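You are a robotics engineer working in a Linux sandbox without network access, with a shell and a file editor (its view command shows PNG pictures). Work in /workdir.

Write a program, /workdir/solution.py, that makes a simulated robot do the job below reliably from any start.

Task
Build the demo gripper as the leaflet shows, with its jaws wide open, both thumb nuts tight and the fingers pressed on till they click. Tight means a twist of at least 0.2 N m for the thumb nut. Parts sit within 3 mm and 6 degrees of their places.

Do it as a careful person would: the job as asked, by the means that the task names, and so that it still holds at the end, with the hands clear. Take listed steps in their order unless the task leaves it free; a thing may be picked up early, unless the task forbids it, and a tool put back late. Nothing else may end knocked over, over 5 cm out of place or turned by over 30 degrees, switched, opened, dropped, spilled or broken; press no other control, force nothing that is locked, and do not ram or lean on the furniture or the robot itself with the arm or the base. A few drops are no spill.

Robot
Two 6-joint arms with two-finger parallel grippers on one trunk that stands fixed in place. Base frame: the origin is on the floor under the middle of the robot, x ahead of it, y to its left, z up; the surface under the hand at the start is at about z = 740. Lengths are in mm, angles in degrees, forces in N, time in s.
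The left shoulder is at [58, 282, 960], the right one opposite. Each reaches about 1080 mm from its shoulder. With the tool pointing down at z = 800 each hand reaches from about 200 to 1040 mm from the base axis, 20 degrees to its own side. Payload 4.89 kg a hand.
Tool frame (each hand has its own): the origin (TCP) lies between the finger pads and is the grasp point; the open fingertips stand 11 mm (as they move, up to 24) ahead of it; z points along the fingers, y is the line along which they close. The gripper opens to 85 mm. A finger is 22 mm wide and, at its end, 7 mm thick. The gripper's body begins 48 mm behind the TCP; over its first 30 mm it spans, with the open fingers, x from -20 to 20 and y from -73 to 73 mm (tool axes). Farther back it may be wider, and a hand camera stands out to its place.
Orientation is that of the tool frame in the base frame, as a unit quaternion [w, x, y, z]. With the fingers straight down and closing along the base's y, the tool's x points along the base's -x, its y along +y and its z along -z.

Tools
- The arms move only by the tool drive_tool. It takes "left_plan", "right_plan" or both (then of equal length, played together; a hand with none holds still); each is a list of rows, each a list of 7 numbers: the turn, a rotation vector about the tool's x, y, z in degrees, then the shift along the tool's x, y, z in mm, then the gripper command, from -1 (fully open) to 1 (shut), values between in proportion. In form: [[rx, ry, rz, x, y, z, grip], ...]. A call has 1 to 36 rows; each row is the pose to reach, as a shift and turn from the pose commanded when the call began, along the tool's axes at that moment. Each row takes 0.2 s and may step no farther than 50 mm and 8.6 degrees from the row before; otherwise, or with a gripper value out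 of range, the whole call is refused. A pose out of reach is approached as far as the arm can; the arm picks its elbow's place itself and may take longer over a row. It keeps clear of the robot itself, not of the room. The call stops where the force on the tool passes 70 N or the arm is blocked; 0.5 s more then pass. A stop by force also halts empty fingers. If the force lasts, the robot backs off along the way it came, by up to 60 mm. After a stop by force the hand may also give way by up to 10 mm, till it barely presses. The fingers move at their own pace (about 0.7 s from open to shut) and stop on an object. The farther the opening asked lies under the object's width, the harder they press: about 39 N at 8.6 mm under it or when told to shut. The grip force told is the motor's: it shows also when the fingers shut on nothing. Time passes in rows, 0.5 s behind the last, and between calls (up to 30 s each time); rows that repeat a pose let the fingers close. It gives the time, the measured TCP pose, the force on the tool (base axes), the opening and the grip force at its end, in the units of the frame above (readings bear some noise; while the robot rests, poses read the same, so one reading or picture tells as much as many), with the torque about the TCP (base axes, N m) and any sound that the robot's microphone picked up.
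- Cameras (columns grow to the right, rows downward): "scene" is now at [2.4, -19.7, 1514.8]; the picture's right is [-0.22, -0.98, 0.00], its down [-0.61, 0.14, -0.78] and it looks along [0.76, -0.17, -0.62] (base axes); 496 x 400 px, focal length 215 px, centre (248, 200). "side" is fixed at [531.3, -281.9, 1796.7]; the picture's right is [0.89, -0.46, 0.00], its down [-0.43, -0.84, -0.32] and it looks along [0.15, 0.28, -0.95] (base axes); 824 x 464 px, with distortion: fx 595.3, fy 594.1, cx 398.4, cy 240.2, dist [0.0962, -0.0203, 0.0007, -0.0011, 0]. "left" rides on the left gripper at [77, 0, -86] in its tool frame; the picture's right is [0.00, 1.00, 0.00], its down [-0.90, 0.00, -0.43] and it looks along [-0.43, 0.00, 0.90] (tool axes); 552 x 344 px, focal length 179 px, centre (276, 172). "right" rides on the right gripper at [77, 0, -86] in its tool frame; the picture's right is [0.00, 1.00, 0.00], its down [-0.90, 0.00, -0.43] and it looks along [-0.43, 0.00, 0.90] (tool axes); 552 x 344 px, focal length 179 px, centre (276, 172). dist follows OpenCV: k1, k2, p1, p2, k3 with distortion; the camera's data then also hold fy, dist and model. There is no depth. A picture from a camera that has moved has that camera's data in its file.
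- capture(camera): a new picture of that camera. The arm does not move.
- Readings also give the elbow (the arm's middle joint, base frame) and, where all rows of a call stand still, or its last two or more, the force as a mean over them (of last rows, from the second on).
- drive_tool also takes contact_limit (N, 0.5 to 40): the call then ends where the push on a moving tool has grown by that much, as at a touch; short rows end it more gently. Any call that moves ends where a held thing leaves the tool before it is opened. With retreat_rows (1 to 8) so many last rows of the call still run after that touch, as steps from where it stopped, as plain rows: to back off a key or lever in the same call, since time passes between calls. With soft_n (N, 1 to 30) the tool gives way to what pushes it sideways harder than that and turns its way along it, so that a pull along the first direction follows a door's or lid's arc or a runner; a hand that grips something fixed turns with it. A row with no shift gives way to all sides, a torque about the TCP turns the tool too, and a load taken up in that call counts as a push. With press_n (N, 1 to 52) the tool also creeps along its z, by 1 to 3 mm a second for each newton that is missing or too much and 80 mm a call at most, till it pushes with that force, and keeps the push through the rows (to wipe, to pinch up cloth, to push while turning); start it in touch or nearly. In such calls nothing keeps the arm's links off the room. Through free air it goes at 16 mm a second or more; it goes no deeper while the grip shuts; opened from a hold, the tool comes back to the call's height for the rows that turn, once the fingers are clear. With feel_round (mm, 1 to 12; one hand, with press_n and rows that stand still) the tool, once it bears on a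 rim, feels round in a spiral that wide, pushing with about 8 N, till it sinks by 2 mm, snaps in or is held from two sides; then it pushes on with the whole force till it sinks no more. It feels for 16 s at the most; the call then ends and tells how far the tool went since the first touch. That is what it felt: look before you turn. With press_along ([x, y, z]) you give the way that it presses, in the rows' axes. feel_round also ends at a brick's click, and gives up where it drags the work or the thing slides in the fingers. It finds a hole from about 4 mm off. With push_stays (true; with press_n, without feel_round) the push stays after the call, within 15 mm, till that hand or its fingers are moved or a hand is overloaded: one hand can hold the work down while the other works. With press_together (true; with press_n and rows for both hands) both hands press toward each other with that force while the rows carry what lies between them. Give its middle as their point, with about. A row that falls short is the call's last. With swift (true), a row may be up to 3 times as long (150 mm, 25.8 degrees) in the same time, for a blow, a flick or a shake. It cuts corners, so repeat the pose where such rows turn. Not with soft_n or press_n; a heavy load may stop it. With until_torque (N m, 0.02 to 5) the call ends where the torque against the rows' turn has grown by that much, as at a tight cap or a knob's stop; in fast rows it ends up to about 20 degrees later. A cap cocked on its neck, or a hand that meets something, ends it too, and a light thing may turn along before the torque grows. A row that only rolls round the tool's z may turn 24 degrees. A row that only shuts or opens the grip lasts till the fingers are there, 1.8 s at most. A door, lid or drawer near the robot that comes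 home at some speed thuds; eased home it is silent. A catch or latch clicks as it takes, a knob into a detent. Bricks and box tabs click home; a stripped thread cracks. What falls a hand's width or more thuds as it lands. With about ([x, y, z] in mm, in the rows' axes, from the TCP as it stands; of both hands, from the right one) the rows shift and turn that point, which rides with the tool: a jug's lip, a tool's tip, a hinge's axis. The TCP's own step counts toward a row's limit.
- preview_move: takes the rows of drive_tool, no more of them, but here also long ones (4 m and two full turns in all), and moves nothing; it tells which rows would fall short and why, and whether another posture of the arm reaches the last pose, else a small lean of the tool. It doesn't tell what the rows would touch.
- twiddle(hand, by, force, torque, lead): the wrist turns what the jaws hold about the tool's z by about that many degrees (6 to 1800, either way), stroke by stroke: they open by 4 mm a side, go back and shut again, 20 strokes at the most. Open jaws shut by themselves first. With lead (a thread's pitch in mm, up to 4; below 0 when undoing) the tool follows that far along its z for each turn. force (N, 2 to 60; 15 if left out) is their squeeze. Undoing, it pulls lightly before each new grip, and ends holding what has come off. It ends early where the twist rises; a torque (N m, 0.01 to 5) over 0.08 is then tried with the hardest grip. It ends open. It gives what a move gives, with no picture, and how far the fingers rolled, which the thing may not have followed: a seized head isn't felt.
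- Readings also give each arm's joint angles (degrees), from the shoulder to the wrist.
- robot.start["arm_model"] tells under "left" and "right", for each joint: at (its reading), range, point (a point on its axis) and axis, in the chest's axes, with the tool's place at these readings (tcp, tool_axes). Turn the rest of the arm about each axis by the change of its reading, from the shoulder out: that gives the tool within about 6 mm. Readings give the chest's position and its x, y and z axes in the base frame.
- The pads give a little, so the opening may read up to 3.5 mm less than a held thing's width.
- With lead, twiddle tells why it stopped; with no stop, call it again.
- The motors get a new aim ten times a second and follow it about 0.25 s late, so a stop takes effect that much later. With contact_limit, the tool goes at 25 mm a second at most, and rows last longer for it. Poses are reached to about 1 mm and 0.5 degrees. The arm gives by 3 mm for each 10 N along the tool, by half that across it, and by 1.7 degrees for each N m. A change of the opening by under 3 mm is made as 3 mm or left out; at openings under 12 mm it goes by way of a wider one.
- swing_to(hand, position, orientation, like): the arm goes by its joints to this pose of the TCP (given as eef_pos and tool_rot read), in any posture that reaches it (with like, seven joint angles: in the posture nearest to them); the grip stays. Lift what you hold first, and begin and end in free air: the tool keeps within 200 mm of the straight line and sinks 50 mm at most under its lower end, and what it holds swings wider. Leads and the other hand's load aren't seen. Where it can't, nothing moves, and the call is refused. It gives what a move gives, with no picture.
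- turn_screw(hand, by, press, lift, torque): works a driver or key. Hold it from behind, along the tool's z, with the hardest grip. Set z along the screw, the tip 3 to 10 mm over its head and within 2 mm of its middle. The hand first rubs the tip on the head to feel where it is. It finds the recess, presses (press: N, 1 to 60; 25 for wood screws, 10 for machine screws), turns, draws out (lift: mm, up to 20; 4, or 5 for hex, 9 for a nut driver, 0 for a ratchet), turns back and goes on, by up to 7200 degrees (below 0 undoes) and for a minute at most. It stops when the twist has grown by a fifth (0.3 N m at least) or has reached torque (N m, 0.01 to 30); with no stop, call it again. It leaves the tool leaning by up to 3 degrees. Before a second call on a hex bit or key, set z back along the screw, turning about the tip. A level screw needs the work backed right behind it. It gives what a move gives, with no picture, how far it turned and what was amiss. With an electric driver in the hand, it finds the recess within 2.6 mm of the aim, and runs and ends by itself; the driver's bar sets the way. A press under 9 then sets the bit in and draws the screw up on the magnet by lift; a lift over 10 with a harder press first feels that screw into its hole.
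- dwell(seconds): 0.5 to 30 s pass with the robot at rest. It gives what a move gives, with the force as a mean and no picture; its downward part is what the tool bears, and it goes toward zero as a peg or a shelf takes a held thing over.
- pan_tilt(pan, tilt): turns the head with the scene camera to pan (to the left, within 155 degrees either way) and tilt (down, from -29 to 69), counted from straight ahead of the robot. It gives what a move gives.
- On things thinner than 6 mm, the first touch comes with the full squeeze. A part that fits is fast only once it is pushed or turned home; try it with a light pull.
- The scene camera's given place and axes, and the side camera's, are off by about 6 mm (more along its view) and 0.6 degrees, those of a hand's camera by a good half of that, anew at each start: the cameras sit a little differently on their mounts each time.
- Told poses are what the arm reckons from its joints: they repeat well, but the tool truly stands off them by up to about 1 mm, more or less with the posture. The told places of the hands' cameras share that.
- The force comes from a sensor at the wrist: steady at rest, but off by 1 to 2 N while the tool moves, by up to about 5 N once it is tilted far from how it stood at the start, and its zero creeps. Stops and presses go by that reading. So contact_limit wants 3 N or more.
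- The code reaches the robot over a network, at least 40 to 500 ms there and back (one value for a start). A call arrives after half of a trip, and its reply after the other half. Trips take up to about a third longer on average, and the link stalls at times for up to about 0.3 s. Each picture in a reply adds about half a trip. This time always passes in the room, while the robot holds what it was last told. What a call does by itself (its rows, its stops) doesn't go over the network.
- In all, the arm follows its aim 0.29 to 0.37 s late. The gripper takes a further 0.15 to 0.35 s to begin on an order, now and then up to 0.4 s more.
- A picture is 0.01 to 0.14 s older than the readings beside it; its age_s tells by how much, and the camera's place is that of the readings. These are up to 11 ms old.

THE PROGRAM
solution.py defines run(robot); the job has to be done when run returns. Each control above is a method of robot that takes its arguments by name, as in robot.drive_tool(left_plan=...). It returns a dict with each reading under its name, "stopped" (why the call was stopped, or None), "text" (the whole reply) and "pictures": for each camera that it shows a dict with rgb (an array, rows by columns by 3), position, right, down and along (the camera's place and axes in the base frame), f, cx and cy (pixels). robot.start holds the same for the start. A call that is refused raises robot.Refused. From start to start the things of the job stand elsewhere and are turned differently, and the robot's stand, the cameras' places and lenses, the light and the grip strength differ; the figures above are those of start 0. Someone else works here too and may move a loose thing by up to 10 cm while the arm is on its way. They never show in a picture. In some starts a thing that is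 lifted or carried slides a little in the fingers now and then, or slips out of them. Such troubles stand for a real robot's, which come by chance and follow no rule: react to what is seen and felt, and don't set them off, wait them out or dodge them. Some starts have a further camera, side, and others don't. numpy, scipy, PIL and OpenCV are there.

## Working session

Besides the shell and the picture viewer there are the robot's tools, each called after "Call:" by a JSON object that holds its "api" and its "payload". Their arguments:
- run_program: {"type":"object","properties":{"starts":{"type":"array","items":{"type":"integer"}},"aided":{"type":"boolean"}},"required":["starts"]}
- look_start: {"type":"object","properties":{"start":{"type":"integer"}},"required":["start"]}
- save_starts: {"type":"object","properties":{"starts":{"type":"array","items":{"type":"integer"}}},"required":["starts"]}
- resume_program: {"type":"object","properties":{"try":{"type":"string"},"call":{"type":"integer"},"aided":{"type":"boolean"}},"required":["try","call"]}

Start 0 reads:
time: 0.0
left_eef_pos: [622.5, 276.9, 1046.0]
left_tool_rot: [0.0, -0.001, 1.0, -0.001]
left_contact_force: [0.0, 0.0, 0.0]
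left_torque: [0.0, 0.0, 0.0]
left_grip_width: 85.0
left_grasp_force: 0.0
left_joint angles: [0.9, 11.2, 0.0, 91.9, 103.2, 89.9, 0.9]
left_elbow: [141.9, 412.1, 1376.9]
right_eef_pos: [603.7, -389.4, 1029.5]
right_tool_rot: [-0.001, 0.0, 1.0, -0.001]
right_contact_force: [0.0, 0.0, 0.0]
right_torque: [0.0, 0.0, 0.0]
right_grip_width: 85.0
right_grasp_force: 0.1
right_joint angles: [-10.9, 7.1, 0.0, 99.3, 106.3, 90.1, -10.9]
right_elbow: [111.9, -423.1, 1381.8]
chest position: [0.1, 0.0, 960.0]
chest axes: [[1.0, -0.0004, 0.0], [0.0004, 1.0, 0.0], [0.0, 0.0, 1.0]]
head pan, tilt: [-12.6, 38.6]
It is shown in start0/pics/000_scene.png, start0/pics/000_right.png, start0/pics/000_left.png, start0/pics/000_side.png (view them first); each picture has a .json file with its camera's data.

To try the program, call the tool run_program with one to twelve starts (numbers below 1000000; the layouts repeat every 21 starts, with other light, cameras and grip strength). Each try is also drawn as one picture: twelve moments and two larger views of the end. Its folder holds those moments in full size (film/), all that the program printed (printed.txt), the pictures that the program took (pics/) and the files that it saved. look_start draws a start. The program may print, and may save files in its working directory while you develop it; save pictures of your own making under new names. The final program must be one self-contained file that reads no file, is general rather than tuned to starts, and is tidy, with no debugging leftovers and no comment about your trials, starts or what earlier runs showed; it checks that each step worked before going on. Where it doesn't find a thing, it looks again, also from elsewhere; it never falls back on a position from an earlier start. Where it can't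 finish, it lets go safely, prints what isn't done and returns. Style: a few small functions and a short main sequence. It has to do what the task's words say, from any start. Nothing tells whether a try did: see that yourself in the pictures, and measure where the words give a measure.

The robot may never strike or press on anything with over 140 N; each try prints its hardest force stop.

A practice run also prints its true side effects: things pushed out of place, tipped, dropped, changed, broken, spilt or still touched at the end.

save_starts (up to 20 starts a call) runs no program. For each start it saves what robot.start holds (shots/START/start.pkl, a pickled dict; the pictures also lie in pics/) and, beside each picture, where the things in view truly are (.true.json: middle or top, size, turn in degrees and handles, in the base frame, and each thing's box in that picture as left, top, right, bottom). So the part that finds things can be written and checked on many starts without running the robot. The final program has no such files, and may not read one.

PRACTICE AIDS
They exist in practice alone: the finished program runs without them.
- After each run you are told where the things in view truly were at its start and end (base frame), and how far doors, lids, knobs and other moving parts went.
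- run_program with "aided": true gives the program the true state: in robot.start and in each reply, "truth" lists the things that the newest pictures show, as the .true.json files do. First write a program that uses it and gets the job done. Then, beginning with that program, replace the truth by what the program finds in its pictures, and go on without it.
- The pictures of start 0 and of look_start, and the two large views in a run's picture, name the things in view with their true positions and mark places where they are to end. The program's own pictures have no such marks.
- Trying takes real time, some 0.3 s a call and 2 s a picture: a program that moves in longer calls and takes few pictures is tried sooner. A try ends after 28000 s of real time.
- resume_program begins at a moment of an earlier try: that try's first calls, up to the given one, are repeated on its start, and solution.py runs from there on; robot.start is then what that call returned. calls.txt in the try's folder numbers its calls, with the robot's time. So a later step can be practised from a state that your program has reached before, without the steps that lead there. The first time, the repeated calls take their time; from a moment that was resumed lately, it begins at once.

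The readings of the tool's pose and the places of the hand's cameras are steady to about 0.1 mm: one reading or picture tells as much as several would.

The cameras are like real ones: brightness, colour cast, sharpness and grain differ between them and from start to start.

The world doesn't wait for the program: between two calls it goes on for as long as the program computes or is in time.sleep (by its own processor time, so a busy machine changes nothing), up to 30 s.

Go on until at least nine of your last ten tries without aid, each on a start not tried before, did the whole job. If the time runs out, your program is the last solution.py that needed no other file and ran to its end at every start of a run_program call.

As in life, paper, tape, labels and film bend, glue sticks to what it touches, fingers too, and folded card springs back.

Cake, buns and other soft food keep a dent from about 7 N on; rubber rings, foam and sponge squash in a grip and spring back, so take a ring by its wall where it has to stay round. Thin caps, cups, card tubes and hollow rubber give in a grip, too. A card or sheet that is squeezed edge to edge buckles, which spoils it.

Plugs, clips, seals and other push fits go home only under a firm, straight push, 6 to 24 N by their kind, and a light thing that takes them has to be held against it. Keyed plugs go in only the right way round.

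```bash
cd /workdir; ls -laR . | head -60; for f in start0/pics/*.json; do echo $f; cat $f; echo; done; nproc; free -g; python3 -c "import numpy, scipy, cv2, PIL; print(numpy.__version__, scipy.__version__, cv2.__version__, PIL.__version__)"
```

```text
.:
total 16
drwxr-xr-x  4 agent agent 4096 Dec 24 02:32 .
drwxr-xr-x 22 root  root  4096 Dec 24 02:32 ..
drwxr-xr-x  2 agent agent 4096 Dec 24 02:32 pics
drwxr-xr-x  3 agent agent 4096 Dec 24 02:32 start0

./pics:
total 8
drwxr-xr-x 2 agent agent 4096 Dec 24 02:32 .
drwxr-xr-x 4 agent agent 4096 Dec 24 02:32 ..

./start0:
total 12
drwxr-xr-x 3 agent agent 4096 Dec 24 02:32 .
drwxr-xr-x 4 agent agent 4096 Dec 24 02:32 ..
drwxr-xr-x 2 agent agent 4096 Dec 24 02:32 pics

./start0/pics:
total 1312
drwxr-xr-x 2 agent agent   4096 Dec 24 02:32 .
drwxr-xr-x 3 agent agent   4096 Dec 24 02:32 ..
-rw-r--r-- 1 agent agent    195 Jan  1  1970 000_left.json
-rw-r--r-- 1 agent agent 247181 Jan  1  1970 000_left.png
-rw-r--r-- 1 agent agent    195 Jan  1  1970 000_right.json
-rw-r--r-- 1 agent agent 275003 Jan  1  1970 000_right.png
-rw-r--r-- 1 agent agent    194 Jan  1  1970 000_scene.json
-rw-r--r-- 1 agent agent 256393 Jan  1  1970 000_scene.png
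-rw-r--r-- 1 agent agent    275 Jan  1  1970 000_side.json
-rw-r--r-- 1 agent agent 528824 Jan  1  1970 000_side.png
start0/pics/000_left.json
{"position": [545.9, 276.6, 1133.4], "right": [-0.0005, 1.0, -0.0021], "down": [0.9021, 0.0014, 0.4313], "along": [0.4313, -0.0016, -0.9021], "f": 179.3, "cx": 276.0, "cy": 172.0, "age_s": 0.031}
start0/pics/000_right.json
{"position": [527.1, -388.8, 1115.2], "right": [0.0006, 1.0, -0.0017], "down": [0.9029, 0.0001, 0.4298], "along": [0.4298, -0.0018, -0.9029], "f": 179.3, "cx": 276.0, "cy": 172.0, "age_s": 0.039}
start0/pics/000_scene.json
{"position": [2.4, -19.7, 1514.8], "right": [-0.2179, -0.976, 0.0], "down": [-0.6084, 0.1358, -0.7819], "along": [0.7632, -0.1704, -0.6233], "f": 214.8, "cx": 248.0, "cy": 200.0, "age_s": 0.049}
start0/pics/000_side.json
{"position": [531.3, -281.9, 1796.7], "right": [0.8886, -0.4586, 0.0], "down": [-0.4345, -0.8418, -0.3202], "along": [0.1469, 0.2846, -0.9473], "f": 595.3, "cx": 398.4, "cy": 240.2, "fy": 594.1, "dist": [0.0962, -0.0203, 0.0007, -0.0011, 0], "model": "radial", "age_s": 0.06}
2
               total        used        free      shared  buff/cache   available
Mem:               3           0           3           0           0           3
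Swap:              0           0           0
2.3.5 1.16.1 4.12.0 12.3.0
```

View /workdir/start0/pics/000_scene.png

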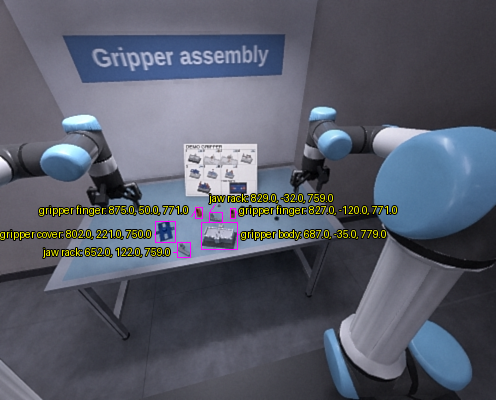

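View /workdir/start0/pics/000_right.png

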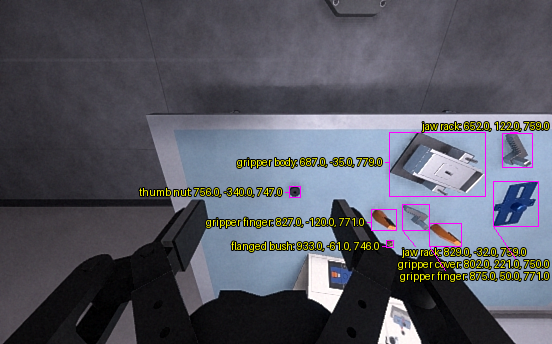

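View /workdir/start0/pics/000_left.png

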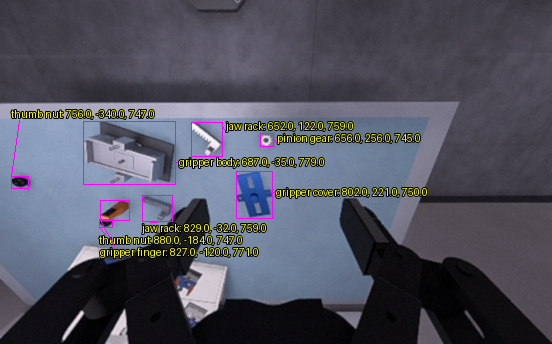

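View /workdir/start0/pics/000_side.png

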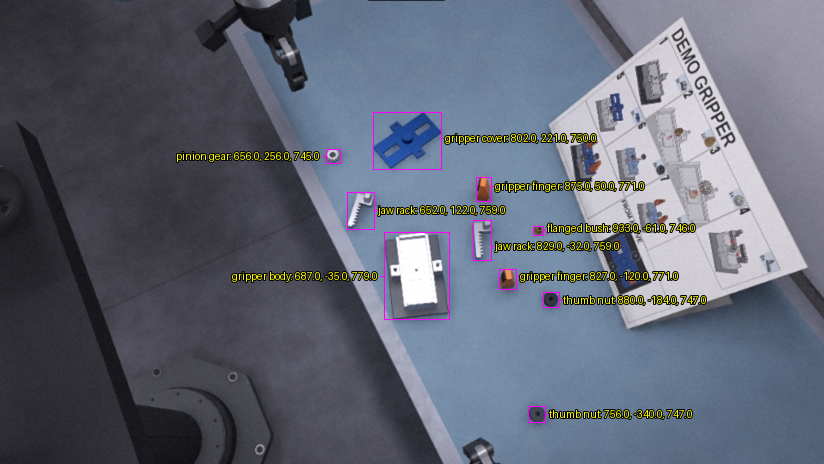

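Call:
{"api": "save_starts", "payload": {"starts": [0,1,2,3,4,5,6,7,8,9,10,11,12,13,14,15,16,17,18,19]}}

```text
shots/0: start.pkl, pics/000_scene.true.json, pics/000_right.true.json, pics/000_left.true.json, pics/000_side.true.json
shots/1: start.pkl, pics/000_scene.true.json, pics/000_right.true.json, pics/000_left.true.json, pics/000_side.true.json
shots/2: start.pkl, pics/000_scene.true.json, pics/000_right.true.json, pics/000_left.true.json, pics/000_side.true.json
shots/3: start.pkl, pics/000_scene.true.json, pics/000_right.true.json, pics/000_left.true.json, pics/000_side.true.json
shots/4: start.pkl, pics/000_scene.true.json, pics/000_right.true.json, pics/000_left.true.json, pics/000_side.true.json
shots/5: start.pkl, pics/000_scene.true.json, pics/000_right.true.json, pics/000_left.true.json, pics/000_side.true.json
shots/6: start.pkl, pics/000_scene.true.json, pics/000_right.true.json, pics/000_left.true.json, pics/000_side.true.json
shots/7: start.pkl, pics/000_scene.true.json, pics/000_right.true.json, pics/000_left.true.json, pics/000_side.true.json
shots/8: start.pkl, pics/000_scene.true.json, pics/000_right.true.json, pics/000_left.true.json, pics/000_side.true.json
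shots/9: start.pkl, pics/000_scene.true.json, pics/000_right.true.json, pics/000_left.true.json, pics/000_side.true.json
shots/10: start.pkl, pics/000_scene.true.json, pics/000_right.true.json, pics/000_left.true.json, pics/000_side.true.json
shots/11: start.pkl, pics/000_scene.true.json, pics/000_right.true.json, pics/000_left.true.json, pics/000_side.true.json
shots/12: start.pkl, pics/000_scene.true.json, pics/000_right.true.json, pics/000_left.true.json, pics/000_side.true.json
shots/13: start.pkl, pics/000_scene.true.json, pics/000_right.true.json, pics/000_left.true.json, pics/000_side.true.json
shots/14: start.pkl, pics/000_scene.true.json, pics/000_right.true.json, pics/000_left.true.json, pics/000_side.true.json
shots/15: start.pkl, pics/000_scene.true.json, pics/000_right.true.json, pics/000_left.true.json, pics/000_side.true.json
shots/16: start.pkl, pics/000_scene.true.json, pics/000_right.true.json, pics/000_left.true.json, pics/000_side.true.json
shots/17: start.pkl, pics/000_scene.true.json, pics/000_right.true.json, pics/000_left.true.json, pics/000_side.true.json
shots/18: start.pkl, pics/000_scene.true.json, pics/000_right.true.json, pics/000_left.true.json, pics/000_side.true.json
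shots/19: start.pkl, pics/000_scene.true.json, pics/000_right.true.json, pics/000_left.true.json, pics/000_side.true.json
```

Call:
{"api": "save_starts", "payload": {"starts": [20,21,22,23]}}

```text
shots/20: start.pkl, pics/000_scene.true.json, pics/000_right.true.json, pics/000_left.true.json, pics/000_side.true.json
shots/21: start.pkl, pics/000_scene.true.json, pics/000_right.true.json, pics/000_left.true.json, pics/000_side.true.json
shots/22: start.pkl, pics/000_scene.true.json, pics/000_right.true.json, pics/000_left.true.json, pics/000_side.true.json
shots/23: start.pkl, pics/000_scene.true.json, pics/000_right.true.json, pics/000_left.true.json, pics/000_side.true.json
```

```bash
cd /workdir; ls shots/0 shots/0/pics; cat shots/0/pics/000_side.true.json; python3 -c "
import pickle
d=pickle.load(open('shots/0/start.pkl','rb'))
for k,v in d.items():
    if k=='pictures':
        for c,p in v.items():
            print(c,{a:(b if a!='rgb' else b.shape) for a,b in p.items()})
    else: print(k,':',v)
"
```

```text
shots/0:
pics
start.pkl

shots/0/pics:
000_left.json
000_left.png
000_left.true.json
000_right.json
000_right.png
000_right.true.json
000_scene.json
000_scene.png
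000_scene.true.json
000_side.json
000_side.png
000_side.true.json
{"time_s": 0.0, "things": [{"name": "gripper body", "centre": [687.0, -35.0, 779.0], "size": [150.0, 100.0, 79.0], "yaw": -111.0, "tilt": 0, "foot_top_z": [740.0, 819.0], "box": [384, 232, 449, 319]}, {"name": "flanged bush", "centre": [933.0, -61.0, 746.0], "size": [18.0, 18.0, 12.0], "yaw": 104.0, "tilt": 0, "foot_top_z": [740.0, 752.0], "box": [533, 226, 543, 235]}, {"name": "pinion gear", "centre": [656.0, 256.0, 745.0], "size": [28.0, 28.0, 10.0], "yaw": 140.0, "tilt": 0, "foot_top_z": [740.0, 750.0], "box": [326, 149, 340, 163]}, {"name": "jaw rack", "centre": [652.0, 122.0, 759.0], "size": [68.0, 32.0, 37.0], "yaw": -132.0, "tilt": 0, "foot_top_z": [740.0, 777.0], "box": [347, 192, 374, 229]}, {"name": "jaw rack", "centre": [829.0, -32.0, 759.0], "size": [68.0, 32.0, 37.0], "yaw": -114.0, "tilt": 0, "foot_top_z": [740.0, 777.0], "box": [473, 220, 491, 260]}, {"name": "gripper cover", "centre": [802.0, 221.0, 750.0], "size": [128.0, 90.0, 20.0], "yaw": -169.0, "tilt": 0, "foot_top_z": [740.0, 760.0], "box": [373, 112, 441, 169]}, {"name": "thumb nut", "centre": [880.0, -184.0, 747.0], "size": [25.0, 25.0, 15.0], "yaw": 82.0, "tilt": 0, "foot_top_z": [740.0, 755.0], "box": [543, 292, 559, 307]}, {"name": "gripper finger", "centre": [827.0, -120.0, 771.0], "size": [25.0, 22.0, 62.0], "yaw": 160.0, "tilt": 0, "foot_top_z": [740.0, 802.0], "box": [499, 269, 516, 289]}, {"name": "thumb nut", "centre": [756.0, -340.0, 747.0], "size": [25.0, 25.0, 15.0], "yaw": 36.0, "tilt": 0, "foot_top_z": [740.0, 755.0], "box": [528, 406, 545, 422]}, {"name": "gripper finger", "centre": [875.0, 50.0, 771.0], "size": [25.0, 22.0, 62.0], "yaw": 141.0, "tilt": 0, "foot_top_z": [740.0, 802.0], "box": [476, 177, 491, 201]}]}stopped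 : None
text : time: 0.0
left_eef_pos: [622.5, 276.9, 1046.0]
left_tool_rot: [0.0, -0.001, 1.0, -0.001]
left_contact_force: [0.0, 0.0, 0.0]
left_torque: [0.0, 0.0, 0.0]
left_grip_width: 85.0
left_grasp_force: 0.0
left_joint angles: [0.9, 11.2, 0.0, 91.9, 103.2, 89.9, 0.9]
left_elbow: [141.9, 412.1, 1376.9]
right_eef_pos: [603.7, -389.4, 1029.5]
right_tool_rot: [-0.001, 0.0, 1.0, -0.001]
right_contact_force: [0.0, 0.0, 0.0]
right_torque: [0.0, 0.0, 0.0]
right_grip_width: 85.0
right_grasp_force: 0.1
right_joint angles: [-10.9, 7.1, 0.0, 99.3, 106.3, 90.1, -10.9]
right_elbow: [111.9, -423.1, 1381.8]
chest position: [0.1, 0.0, 960.0]
chest axes: [[1.0, -0.0004, 0.0], [0.0004, 1.0, 0.0], [0.0, 0.0, 1.0]]
head pan, tilt: [-12.6, 38.6]
time : 0.0
left_eef_pos : [622.5, 276.9, 1046.0]
left_tool_rot : [0.0, -0.001, 1.0, -0.001]
left_contact_force : [0.0, 0.0, 0.0]
left_torque : [0.0, 0.0, 0.0]
left_grip_width : 85.0
left_grasp_force : 0.0
left_joint angles : [0.9, 11.2, 0.0, 91.9, 103.2, 89.9, 0.9]
left_elbow : [141.9, 412.1, 1376.9]
right_eef_pos : [603.7, -389.4, 1029.5]
right_tool_rot : [-0.001, 0.0, 1.0, -0.001]
right_contact_force : [0.0, 0.0, 0.0]
right_torque : [0.0, 0.0, 0.0]
right_grip_width : 85.0
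right_grasp_force : 0.1
right_joint angles : [-10.9, 7.1, 0.0, 99.3, 106.3, 90.1, -10.9]
right_elbow : [111.9, -423.1, 1381.8]
chest position : [0.1, 0.0, 960.0]
chest axes : [[1.0, -0.0004, 0.0], [0.0004, 1.0, 0.0], [0.0, 0.0, 1.0]]
head pan, tilt : [-12.6, 38.6]
scene {'position': array([   2.4,  -19.7, 1514.8]), 'right': array([-0.2179, -0.976 ,  0.    ]), 'down': array([-0.6084,  0.1358, -0.7819]), 'along': array([ 0.7632, -0.1704, -0.6233]), 'f': 214.8, 'cx': 248.0, 'cy': 200.0, 'age_s': 0.049, 'rgb': (400, 496, 3)}
right {'position': array([ 527.1, -388.8, 1115.2]), 'right': array([ 6.0e-04,  1.0e+00, -1.7e-03]), 'down': array([9.029e-01, 1.000e-04, 4.298e-01]), 'along': array([ 0.4298, -0.0018, -0.9029]), 'f': 179.3, 'cx': 276.0, 'cy': 172.0, 'age_s': 0.039, 'rgb': (344, 552, 3)}
left {'position': array([ 545.9,  276.6, 1133.4]), 'right': array([-5.0e-04,  1.0e+00, -2.1e-03]), 'down': array([0.9021, 0.0014, 0.4313]), 'along': array([ 0.4313, -0.0016, -0.9021]), 'f': 179.3, 'cx': 276.0, 'cy': 172.0, 'age_s': 0.031, 'rgb': (344, 552, 3)}
side {'position': array([ 531.3, -281.9, 1796.7]), 'right': array([ 0.8886, -0.4586,  0.    ]), 'down': array([-0.4345, -0.8418, -0.3202]), 'along': array([ 0.1469,  0.2846, -0.9473]), 'f': 595.3, 'cx': 398.4, 'cy': 240.2, 'fy': 594.1, 'dist': array([ 0.0962, -0.0203,  0.0007, -0.0011,  0.    ]), 'model': 'radial', 'age_s': 0.06, 'rgb': (464, 824, 3)}
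arm_model : {'left': {'at': [0.85, 11.18, 0.0, 91.94, 103.15, 89.89, 0.94], 'range': [[-170.0, 170.0], [-95.0, 112.0], [0.0, 0.0], [2.0, 164.0], [-66.0, 273.0], [-170.0, 170.0], [-175.0, 175.0]], 'point': [[60.0, 420.0, 0.0], [57.9, 282.0, 0.0], [57.9, 282.0, 0.0], [142.3, 411.8, 416.9], [524.0, 406.1, 328.0], [522.1, 279.1, 328.0], [622.2, 277.4, 228.0]], 'axis': [[0.0, 0.0, -1.0], [0.0149, 0.9999, 0.0], [0.0, 0.0, 0.0], [0.0149, 0.9999, 0.0], [-0.0149, -0.9999, 0.0], [0.9999, -0.0149, 0.0006], [-0.0006, 0.002, 1.0]], 'slides': [False, False, False, False, False, False, False], 'tcp': [622.3, 277.1, 86.0], 'tool_axes': [[-1.0, -0.0015, -0.0006], [-0.0015, 1.0, -0.002], [0.0006, -0.002, -1.0]]}, 'right': {'at': [-10.93, 7.07, 0.0, 99.26, 106.29, 90.11, -10.93], 'range': [[-170.0, 170.0], [-95.0, 112.0], [0.0, 0.0], [2.0, 164.0], [-66.0, 273.0], [-170.0, 170.0], [-175.0, 175.0]], 'point': [[60.0, -420.0, 0.0], [86.2, -284.5, 0.0], [86.2, -284.5, 0.0], [112.7, -423.0, 421.8], [482.0, -494.4, 311.6], [506.1, -369.7, 311.6], [604.2, -388.9, 211.5]], 'axis': [[0.0, 0.0, 1.0], [0.1897, 0.9818, 0.0], [0.0, 0.0, 0.0], [0.1897, 0.9818, 0.0], [-0.1897, -0.9818, 0.0], [-0.9818, 0.1897, 0.0007], [-0.0011, -0.0018, -1.0]], 'slides': [False, False, False, False, False, False, False], 'tcp': [604.0, -389.1, 69.5], 'tool_axes': [[-1.0, 0.0, 0.0011], [0.0, 1.0, -0.0018], [-0.0011, -0.0018, -1.0]]}}
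```

```bash
cd /workdir; cat > lst.py <<'E'
import json,glob,pickle,os
for s in range(24):
    d=pickle.load(open(f'shots/{s}/start.pkl','rb'))
    th={}
    for f in glob.glob(f'shots/{s}/pics/*.true.json'):
        for t in json.load(open(f))['things']:
            th[(t['name'],tuple(t['centre']))]=t
    print(s,list(d['pictures']),d['left_eef_pos'],d['right_eef_pos'],d['chest position'],d['chest axes'][0],d['head pan, tilt'], d['pictures']['left']['f'], d['pictures']['right']['f'], d['pictures']['scene']['f'])
    print('   ', '; '.join(f"{k[0].split()[-1]} {[int(x) for x in k[1]]} {t['yaw']:.0f}"+(f" tilt{t['tilt']}" if t['tilt'] else '') for k,t in sorted(th.items())))
    print('   ', set((k[0],tuple(t['size'])) for k,t in th.items()) if s<4 else '')
E
python3 lst.py
```

```text
0 ['scene', 'right', 'left', 'side'] [622.5, 276.9, 1046.0] [603.7, -389.4, 1029.5] [0.1, 0.0, 960.0] [1.0, -0.0004, 0.0] [-12.6, 38.6] 179.3 179.3 214.8
    bush [933, -61, 746] 104; body [687, -35, 779] -111; cover [802, 221, 750] -169; finger [827, -120, 771] 160; finger [875, 50, 771] 141; rack [652, 122, 759] -132; rack [829, -32, 759] -114; gear [656, 256, 745] 140; nut [756, -340, 747] 36; nut [880, -184, 747] 82
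    {('flanged bush', (18.0, 18.0, 12.0)), ('gripper finger', (25.0, 22.0, 62.0)), ('thumb nut', (25.0, 25.0, 15.0)), ('gripper body', (150.0, 100.0, 79.0)), ('jaw rack', (68.0, 32.0, 37.0)), ('pinion gear', (28.0, 28.0, 10.0)), ('gripper cover', (128.0, 90.0, 20.0))}
1 ['scene', 'right', 'left', 'side'] [526.8, 191.1, 1028.5] [608.2, -274.0, 1090.4] [0.0, 0.2, 959.9] [1.0, -0.0004, 0.0] [8.7, 38.5] 179.3 179.3 210.0
    bush [725, -35, 746] -16; body [865, -63, 779] -11; cover [984, 265, 750] -23; finger [640, 7, 771] 93; finger [893, -238, 771] 89; rack [702, -140, 759] 115; rack [843, 76, 759] 28; gear [717, 184, 745] 124; nut [695, -258, 747] 94; nut [818, -200, 747] -13
    {('flanged bush', (18.0, 18.0, 12.0)), ('gripper finger', (25.0, 22.0, 62.0)), ('thumb nut', (25.0, 25.0, 15.0)), ('gripper body', (150.0, 100.0, 79.0)), ('jaw rack', (68.0, 32.0, 37.0)), ('pinion gear', (28.0, 28.0, 10.0)), ('gripper cover', (128.0, 90.0, 20.0))}
2 ['scene', 'right', 'left', 'side'] [546.6, 123.6, 1053.2] [636.8, -367.4, 1000.3] [-0.2, -0.1, 960.0] [1.0, 0.0, 0.0] [-1.0, 39.2] 179.3 179.3 190.7
    bush [715, -116, 746] -126; body [832, -114, 779] -109; cover [951, 107, 750] 62; finger [771, -294, 771] -132; finger [773, -371, 771] 101; rack [672, 194, 759] -3; rack [729, 62, 759] -84; gear [623, 71, 745] -122; nut [729, -224, 747] -93; nut [947, -283, 747] -163
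    {('flanged bush', (18.0, 18.0, 12.0)), ('gripper finger', (25.0, 22.0, 62.0)), ('thumb nut', (25.0, 25.0, 15.0)), ('gripper body', (150.0, 100.0, 79.0)), ('jaw rack', (68.0, 32.0, 37.0)), ('pinion gear', (28.0, 28.0, 10.0)), ('gripper cover', (128.0, 90.0, 20.0))}
3 ['scene', 'right', 'left', 'side'] [533.8, 171.4, 1027.8] [506.4, -240.4, 1041.6] [0.0, -0.0, 959.9] [1.0, -0.0004, 0.0] [-8.4, 38.4] 179.3 179.3 222.9
    bush [808, 4, 746] 152; body [864, -106, 779] 0; cover [785, 117, 750] 130; finger [725, -289, 771] -15; finger [873, -321, 771] -39; rack [677, 254, 759] -139; rack [722, -52, 759] 110; gear [645, 76, 745] -22; nut [653, -73, 747] -151; nut [719, -138, 747] -109
    {('flanged bush', (18.0, 18.0, 12.0)), ('gripper finger', (25.0, 22.0, 62.0)), ('thumb nut', (25.0, 25.0, 15.0)), ('gripper body', (150.0, 100.0, 79.0)), ('jaw rack', (68.0, 32.0, 37.0)), ('pinion gear', (28.0, 28.0, 10.0)), ('gripper cover', (128.0, 90.0, 20.0))}
4 ['scene', 'right', 'left', 'side'] [513.2, 224.5, 1091.8] [555.8, -267.4, 1073.9] [0.0, 0.0, 960.0] [1.0, -0.0004, 0.0] [2.6, 48.4] 179.3 179.3 245.1
    bush [705, -76, 746] 64; body [799, -13, 779] -76; cover [928, 231, 750] -24; finger [722, -267, 771] 27; finger [902, 5, 771] 55; rack [635, -94, 759] 142; rack [748, 121, 759] -35; gear [746, 287, 745] 75; nut [802, -173, 747] 129; nut [837, -228, 747] 38
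    
5 ['scene', 'right', 'left', 'side'] [579.4, 350.6, 1009.8] [533.7, -170.6, 1018.0] [0.0, -0.1, 960.1] [1.0, -0.0004, 0.0] [8.4, 35.8] 179.3 179.3 211.7
    bush [730, 281, 746] 70; body [815, -53, 779] -140; cover [878, 368, 750] -151; finger [627, -76, 771] 7; finger [696, -253, 771] -161; rack [681, 241, 759] 79; rack [983, 111, 759] -80; gear [835, 159, 745] -89; nut [660, 145, 747] 94; nut [766, 223, 747] 171
    
6 ['scene', 'right', 'left', 'side'] [603.7, 187.8, 1007.0] [669.4, -411.4, 1034.4] [-0.1, -0.0, 960.1] [1.0, 0.0, 0.0] [5.7, 33.8] 179.3 179.3 199.2
    bush [849, -182, 746] 4; body [720, -350, 779] -140; cover [922, 160, 750] -139; finger [792, -163, 771] 96; finger [901, 52, 771] 103; rack [774, 314, 759] 123; rack [962, -35, 759] 105; gear [780, 168, 745] -80; nut [760, 31, 747] -144; nut [832, -10, 747] -145
    
7 ['scene', 'right', 'left', 'side'] [699.3, 321.3, 1015.8] [532.4, -174.8, 1026.5] [-0.0, -0.0, 960.0] [1.0, -0.0004, 0.0] [4.0, 45.7] 179.3 179.3 210.9
    bush [771, -236, 746] -40; body [779, -72, 779] 153; cover [909, 200, 750] -178; finger [821, -229, 771] -19; finger [902, -56, 771] 125; rack [664, 220, 759] 136; rack [824, 63, 759] -84; gear [691, 297, 745] -142; nut [618, -135, 747] 48; nut [775, 138, 747] 142
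    
8 ['scene', 'right', 'left', 'side'] [663.2, 338.1, 1005.4] [639.1, -197.3, 1012.9] [0.1, 0.1, 960.3] [1.0, -0.0004, 0.0] [3.3, 42.5] 179.3 179.3 255.9
    bush [934, 185, 746] 171; body [839, 90, 779] -84; cover [902, 338, 750] -3; finger [841, -59, 771] -95; finger [884, -228, 771] -66; rack [690, 290, 759] -84; rack [712, 185, 759] 10; gear [747, 331, 745] -144; nut [905, -153, 747] 91; nut [949, 52, 747] -4
    
9 ['scene', 'right', 'left', 'side'] [531.1, 178.6, 1085.9] [522.5, -331.0, 1030.8] [0.2, 0.0, 960.0] [1.0, 0.0, 0.0] [1.6, 45.1] 179.3 179.3 190.0
    bush [654, -108, 746] 81; body [683, -253, 779] -59; cover [803, 317, 750] -47; finger [862, -67, 771] -177; finger [896, -339, 771] -155; rack [800, 149, 759] -157; rack [877, 2, 759] -126; gear [697, 168, 745] 28; nut [801, -160, 747] 172; nut [838, -265, 747] -11
    
10 ['scene', 'right', 'left', 'side'] [632.6, 142.3, 1049.4] [531.5, -334.2, 997.9] [0.0, 0.1, 960.1] [1.0, 0.0, 0.0] [-3.7, 44.0] 179.3 179.3 253.0
    bush [687, -192, 746] -39; body [861, -19, 779] -105; cover [852, 237, 750] -104; finger [698, -280, 771] 144; finger [795, -416, 771] -29; rack [714, 151, 759] -103; rack [737, 45, 759] 78; gear [664, 77, 745] 108; nut [791, -341, 747] -132; nut [820, -177, 747] -112
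    
11 ['scene', 'right', 'left', 'side'] [618.3, 368.4, 1101.1] [558.8, -215.6, 1075.7] [-0.1, 0.1, 959.9] [1.0, -0.0004, 0.0] [11.4, 41.9] 179.3 179.3 253.2
    bush [732, 351, 746] 49; body [725, 32, 779] 151; cover [843, 363, 750] -60; finger [597, 97, 771] 137; finger [911, 108, 771] -98; rack [649, 278, 759] -79; rack [650, 162, 759] -13; gear [801, 221, 745] -41; nut [691, -197, 747] 99; nut [782, 160, 747] 150
    
12 ['scene', 'right', 'left', 'side'] [577.1, 224.1, 1012.3] [529.2, -181.8, 1096.0] [0.1, -0.0, 960.0] [1.0, -0.0004, 0.0] [4.0, 42.8] 179.3 179.3 224.6
    bush [729, 191, 746] 18; body [901, 104, 779] 152; cover [839, 283, 750] -153; finger [703, -230, 771] 118; finger [743, -52, 771] -73; rack [672, 95, 759] -5; rack [875, -18, 759] 177; gear [720, -126, 745] 87; nut [695, 42, 747] 170; nut [771, -168, 747] -138
    
13 ['scene', 'right', 'left', 'side'] [665.3, 313.0, 1048.2] [571.4, -207.3, 1068.9] [0.0, 0.1, 959.9] [1.0, -0.0004, 0.0] [-0.7, 35.2] 179.3 179.3 236.9
    bush [724, 129, 746] 141; body [915, -68, 779] -118; cover [790, 251, 750] 94; finger [628, -89, 771] -58; finger [849, -191, 771] 171; rack [623, 148, 759] -106; rack [771, -32, 759] 47; gear [724, 394, 745] -148; nut [646, -240, 747] 25; nut [647, -188, 747] 74
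    
14 ['scene', 'right', 'left', 'side'] [571.0, 207.9, 998.8] [510.0, -311.0, 1027.3] [0.0, -0.2, 960.0] [1.0, 0.0, 0.0] [5.1, 45.3] 179.3 179.3 185.6
    bush [627, 98, 746] 143; body [802, -146, 779] 38; cover [937, 224, 750] 178; finger [815, -341, 771] -134; finger [935, -8, 771] 18; rack [704, 349, 759] -156; rack [721, 56, 759] 15; gear [683, 249, 745] 173; nut [655, -232, 747] -34; nut [772, -19, 747] 67
    
15 ['scene', 'right', 'left', 'side'] [675.5, 362.8, 1081.7] [505.5, -243.1, 1058.8] [-0.1, 0.1, 960.1] [1.0, -0.0004, 0.0] [-3.3, 40.0] 179.3 179.3 250.5
    bush [703, 97, 746] -59; body [798, -79, 779] -13; cover [955, 342, 750] 174; finger [609, -185, 771] -129; finger [943, 20, 771] -20; rack [646, 282, 759] 79; rack [730, 259, 759] 3; gear [727, 394, 745] 106; nut [638, -112, 747] -158; nut [675, -280, 747] -20
    
16 ['scene', 'right', 'left', 'side'] [584.3, 208.6, 1104.4] [529.7, -183.4, 1039.3] [0.0, 0.0, 960.0] [1.0, -0.0004, 0.0] [-5.2, 35.2] 179.3 179.3 240.8
    bush [695, 88, 746] -93; body [857, 12, 779] -2; cover [1002, 203, 750] -87; finger [676, -57, 771] -135; finger [810, -146, 771] -134; rack [701, 213, 759] 168; rack [868, 134, 759] -94; gear [818, 317, 745] 57; nut [682, -223, 747] 154; nut [981, -49, 747] 18
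    
17 ['scene', 'right', 'left', 'side'] [692.6, 358.4, 1041.3] [636.7, -214.2, 1093.5] [0.1, -0.0, 960.1] [1.0, -0.0004, 0.0] [2.1, 35.1] 179.3 179.3 253.9
    bush [785, 181, 746] -27; body [755, -12, 779] 77; cover [901, 276, 750] 76; finger [814, -132, 771] -39; finger [928, 170, 771] -80; rack [625, 185, 759] -60; rack [741, 266, 759] -99; gear [621, 65, 745] 71; nut [630, 12, 747] 51; nut [872, -130, 747] -18
    
18 ['scene', 'right', 'left', 'side'] [619.0, 298.6, 998.8] [661.1, -300.5, 1053.0] [0.0, 0.0, 960.0] [1.0, -0.0004, 0.0] [4.0, 43.4] 179.3 179.3 224.3
    bush [788, 242, 746] -100; body [812, 7, 779] -98; cover [956, 91, 750] -71; finger [671, -179, 771] -101; finger [888, -238, 771] -134; rack [695, 233, 759] 163; rack [964, -74, 759] 161; gear [889, 248, 745] 118; nut [687, -124, 747] 137; nut [773, 196, 747] 130
    
19 ['scene', 'right', 'left', 'side'] [526.4, 191.6, 1068.9] [644.0, -345.0, 1040.6] [0.0, 0.0, 959.9] [1.0, -0.0004, 0.0] [-6.2, 43.5] 179.3 179.3 241.8
    bush [741, 97, 746] -96; body [720, -25, 779] 109; cover [958, 216, 750] -164; finger [711, -351, 771] 120; finger [817, -487, 771] -131; rack [834, 104, 759] -86; rack [923, 29, 759] -40; gear [753, 210, 745] 132; nut [825, -304, 747] -117; nut [972, -314, 747] 96
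    
20 ['scene', 'right', 'left', 'side'] [614.4, 255.9, 1016.1] [593.2, -203.0, 1050.5] [-0.1, -0.1, 959.9] [1.0, -0.0004, 0.0] [3.3, 41.5] 179.3 179.3 206.1
    bush [1011, 39, 746] 3; body [856, 52, 779] -63; cover [895, 411, 750] -71; finger [954, -130, 771] -95; finger [983, -209, 771] 34; rack [820, 248, 759] -157; rack [964, 244, 759] -16; gear [784, 181, 745] 97; nut [850, -221, 747] -143; nut [913, -300, 747] 41
    
21 ['scene', 'right', 'left', 'side'] [565.0, 227.1, 1020.3] [695.6, -355.7, 1012.6] [0.1, 0.1, 960.1] [1.0, -0.0004, 0.0] [-3.9, 45.6] 179.3 179.3 246.8
    bush [933, -61, 746] 104; body [687, -35, 779] -111; cover [802, 221, 750] -169; finger [827, -120, 771] 160; finger [875, 50, 771] 141; rack [652, 122, 759] -132; rack [829, -32, 759] -114; gear [656, 256, 745] 140; nut [756, -340, 747] 36; nut [880, -184, 747] 82
    
22 ['scene', 'right', 'left', 'side'] [577.1, 261.5, 1072.7] [650.4, -380.2, 1097.8] [-0.1, -0.2, 960.0] [1.0, -0.0004, 0.0] [1.7, 43.2] 179.3 179.3 185.2
    bush [725, -35, 746] -16; body [865, -63, 779] -11; cover [984, 265, 750] -23; finger [640, 7, 771] 93; finger [893, -238, 771] 89; rack [702, -140, 759] 115; rack [843, 76, 759] 28; gear [717, 184, 745] 124; nut [695, -258, 747] 94; nut [818, -200, 747] -13
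    
23 ['scene', 'right', 'left', 'side'] [645.6, 152.9, 998.2] [586.2, -352.7, 996.1] [0.1, -0.0, 959.9] [1.0, -0.0004, 0.0] [-12.3, 39.1] 179.3 179.3 235.4
    bush [715, -116, 746] -126; body [832, -114, 779] -109; cover [951, 107, 750] 62; finger [771, -294, 771] -132; finger [773, -372, 771] 101; rack [672, 194, 759] -3; rack [729, 61, 759] -84; gear [623, 71, 745] -122; nut [729, -224, 747] -93; nut [947, -283, 747] -163
    
```

```bash
cd /workdir; mkdir -p v; cat > mont.py <<'E'
import pickle,cv2,numpy as np
ims=[]
for s in range(1,13):
    d=pickle.load(open(f'shots/{s}/start.pkl','rb'))
    im=d['pictures']['side']['rgb'][...,::-1].copy()
    im=cv2.resize(im,(660,372),interpolation=cv2.INTER_AREA)
    cv2.putText(im,str(s),(5,20),0,0.7,(0,255,255),2)
    ims.append(im)
cv2.imwrite('v/m.png',np.vstack([np.hstack(ims[i*3:i*3+3]) for i in range(4)]))
d=pickle.load(open(f'shots/0/start.pkl','rb'))
im=d['pictures']['side']['rgb'][...,::-1].copy()
cv2.imwrite('v/a.png',cv2.resize(im[0:340,520:824],None,fx=4,fy=4,interpolation=cv2.INTER_CUBIC))
E
python3 mont.py
```

```text
(no output)
```

View /workdir/v/m.png

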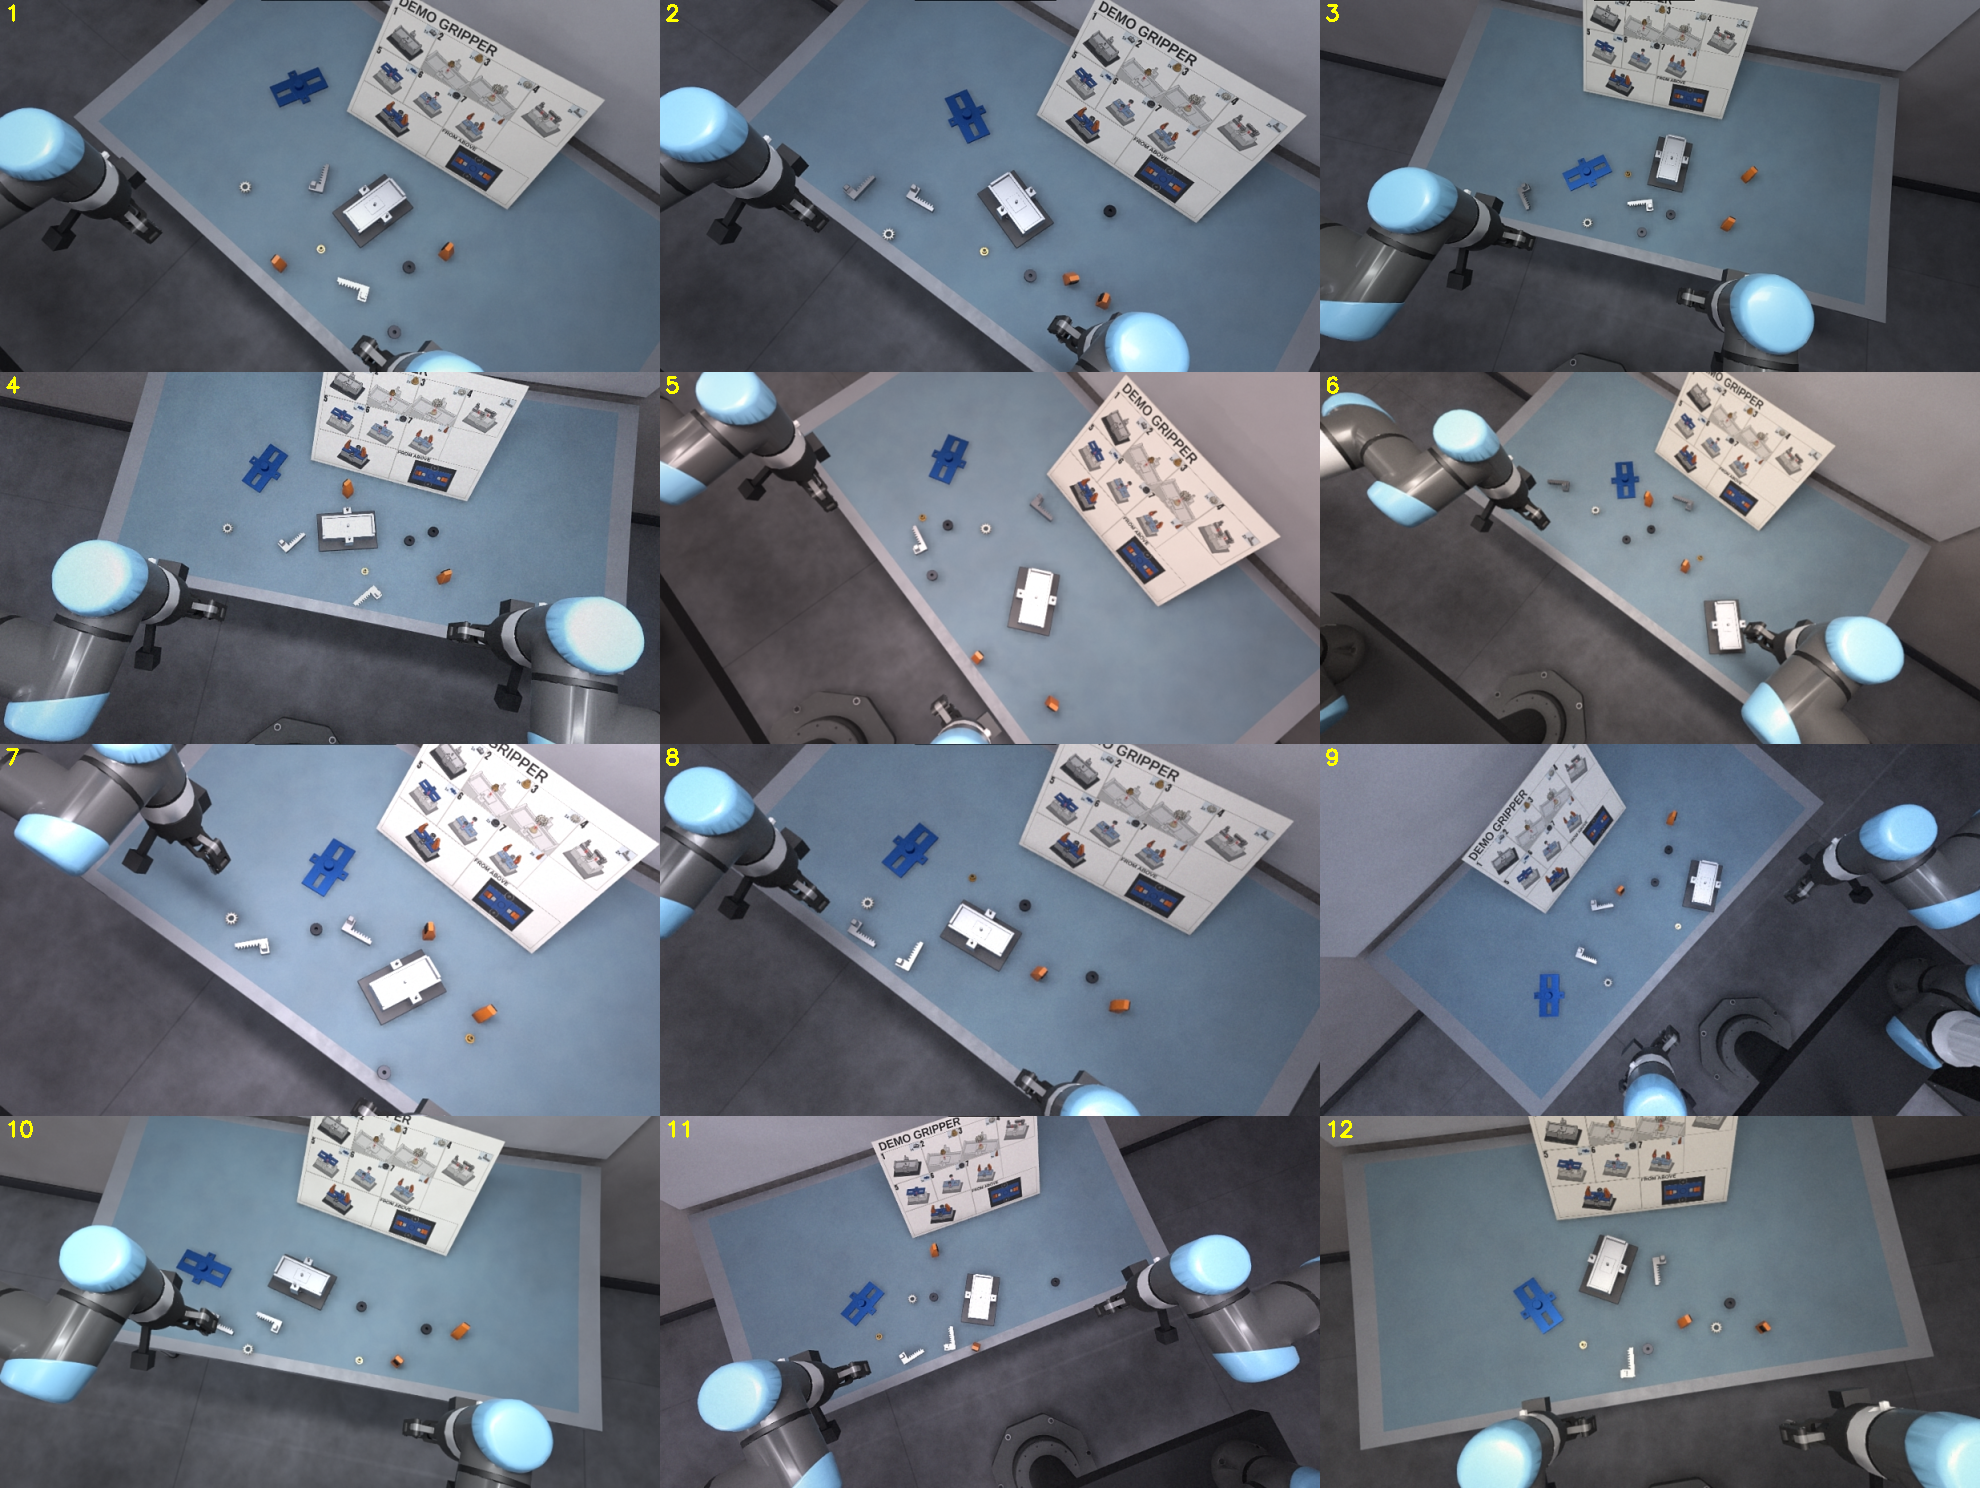

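View /workdir/v/a.png

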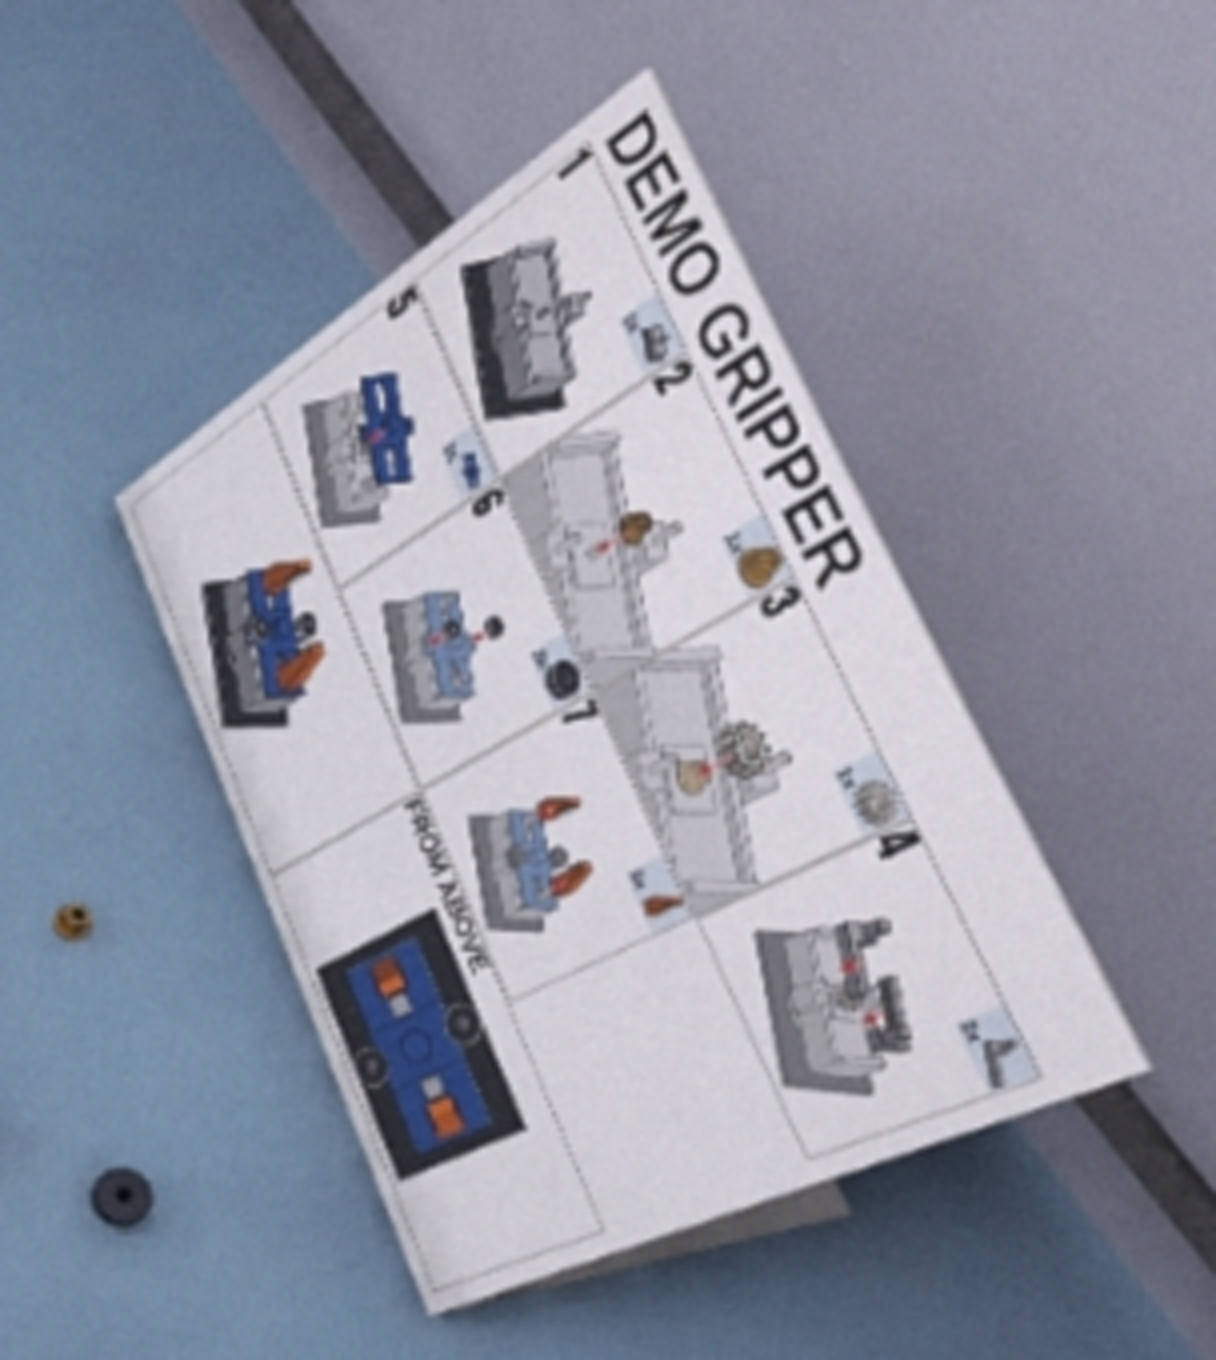

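```bash
cd /workdir; cat > g.py <<'E'
import pickle,numpy as np,cv2
d=pickle.load(open('shots/0/start.pkl','rb'))
def ray(p,u,v):
    x,y=(u-p['cx'])/p['f'],(v-p['cy'])/p.get('fy',p['f'])
    if 'dist' in p:
        x,y=cv2.undistortPoints(np.array([[[x,y]]],float),np.eye(3),np.array(p['dist']))[0,0]
    r=p['right']*x+p['down']*y+p['along']; return p['position'],r/np.linalg.norm(r)
def onz(p,u,v,z):
    o,r=ray(p,u,v); return o+r*(z-o[2])/r[2]
def tri(rs):
    A=sum(np.eye(3)-np.outer(r,r) for o,r in rs); b=sum((np.eye(3)-np.outer(r,r))@o for o,r in rs); return np.linalg.solve(A,b)
S=d['pictures']['side'];C=d['pictures']['scene']
print(onz(S,549,124,740),onz(S,628,328,740))
print(tri([ray(S,683,17),ray(C,183,144)]),tri([ray(S,807,267),ray(C,256,144)]))
E
python3 g.py
```

```text
[1073.45205268  115.40911213  740.        ] [ 979.50679833 -294.96451372  740.        ]
[1229.5960055    88.82661429  991.82718132] [1131.60253549 -323.8332946   994.73312463]
```

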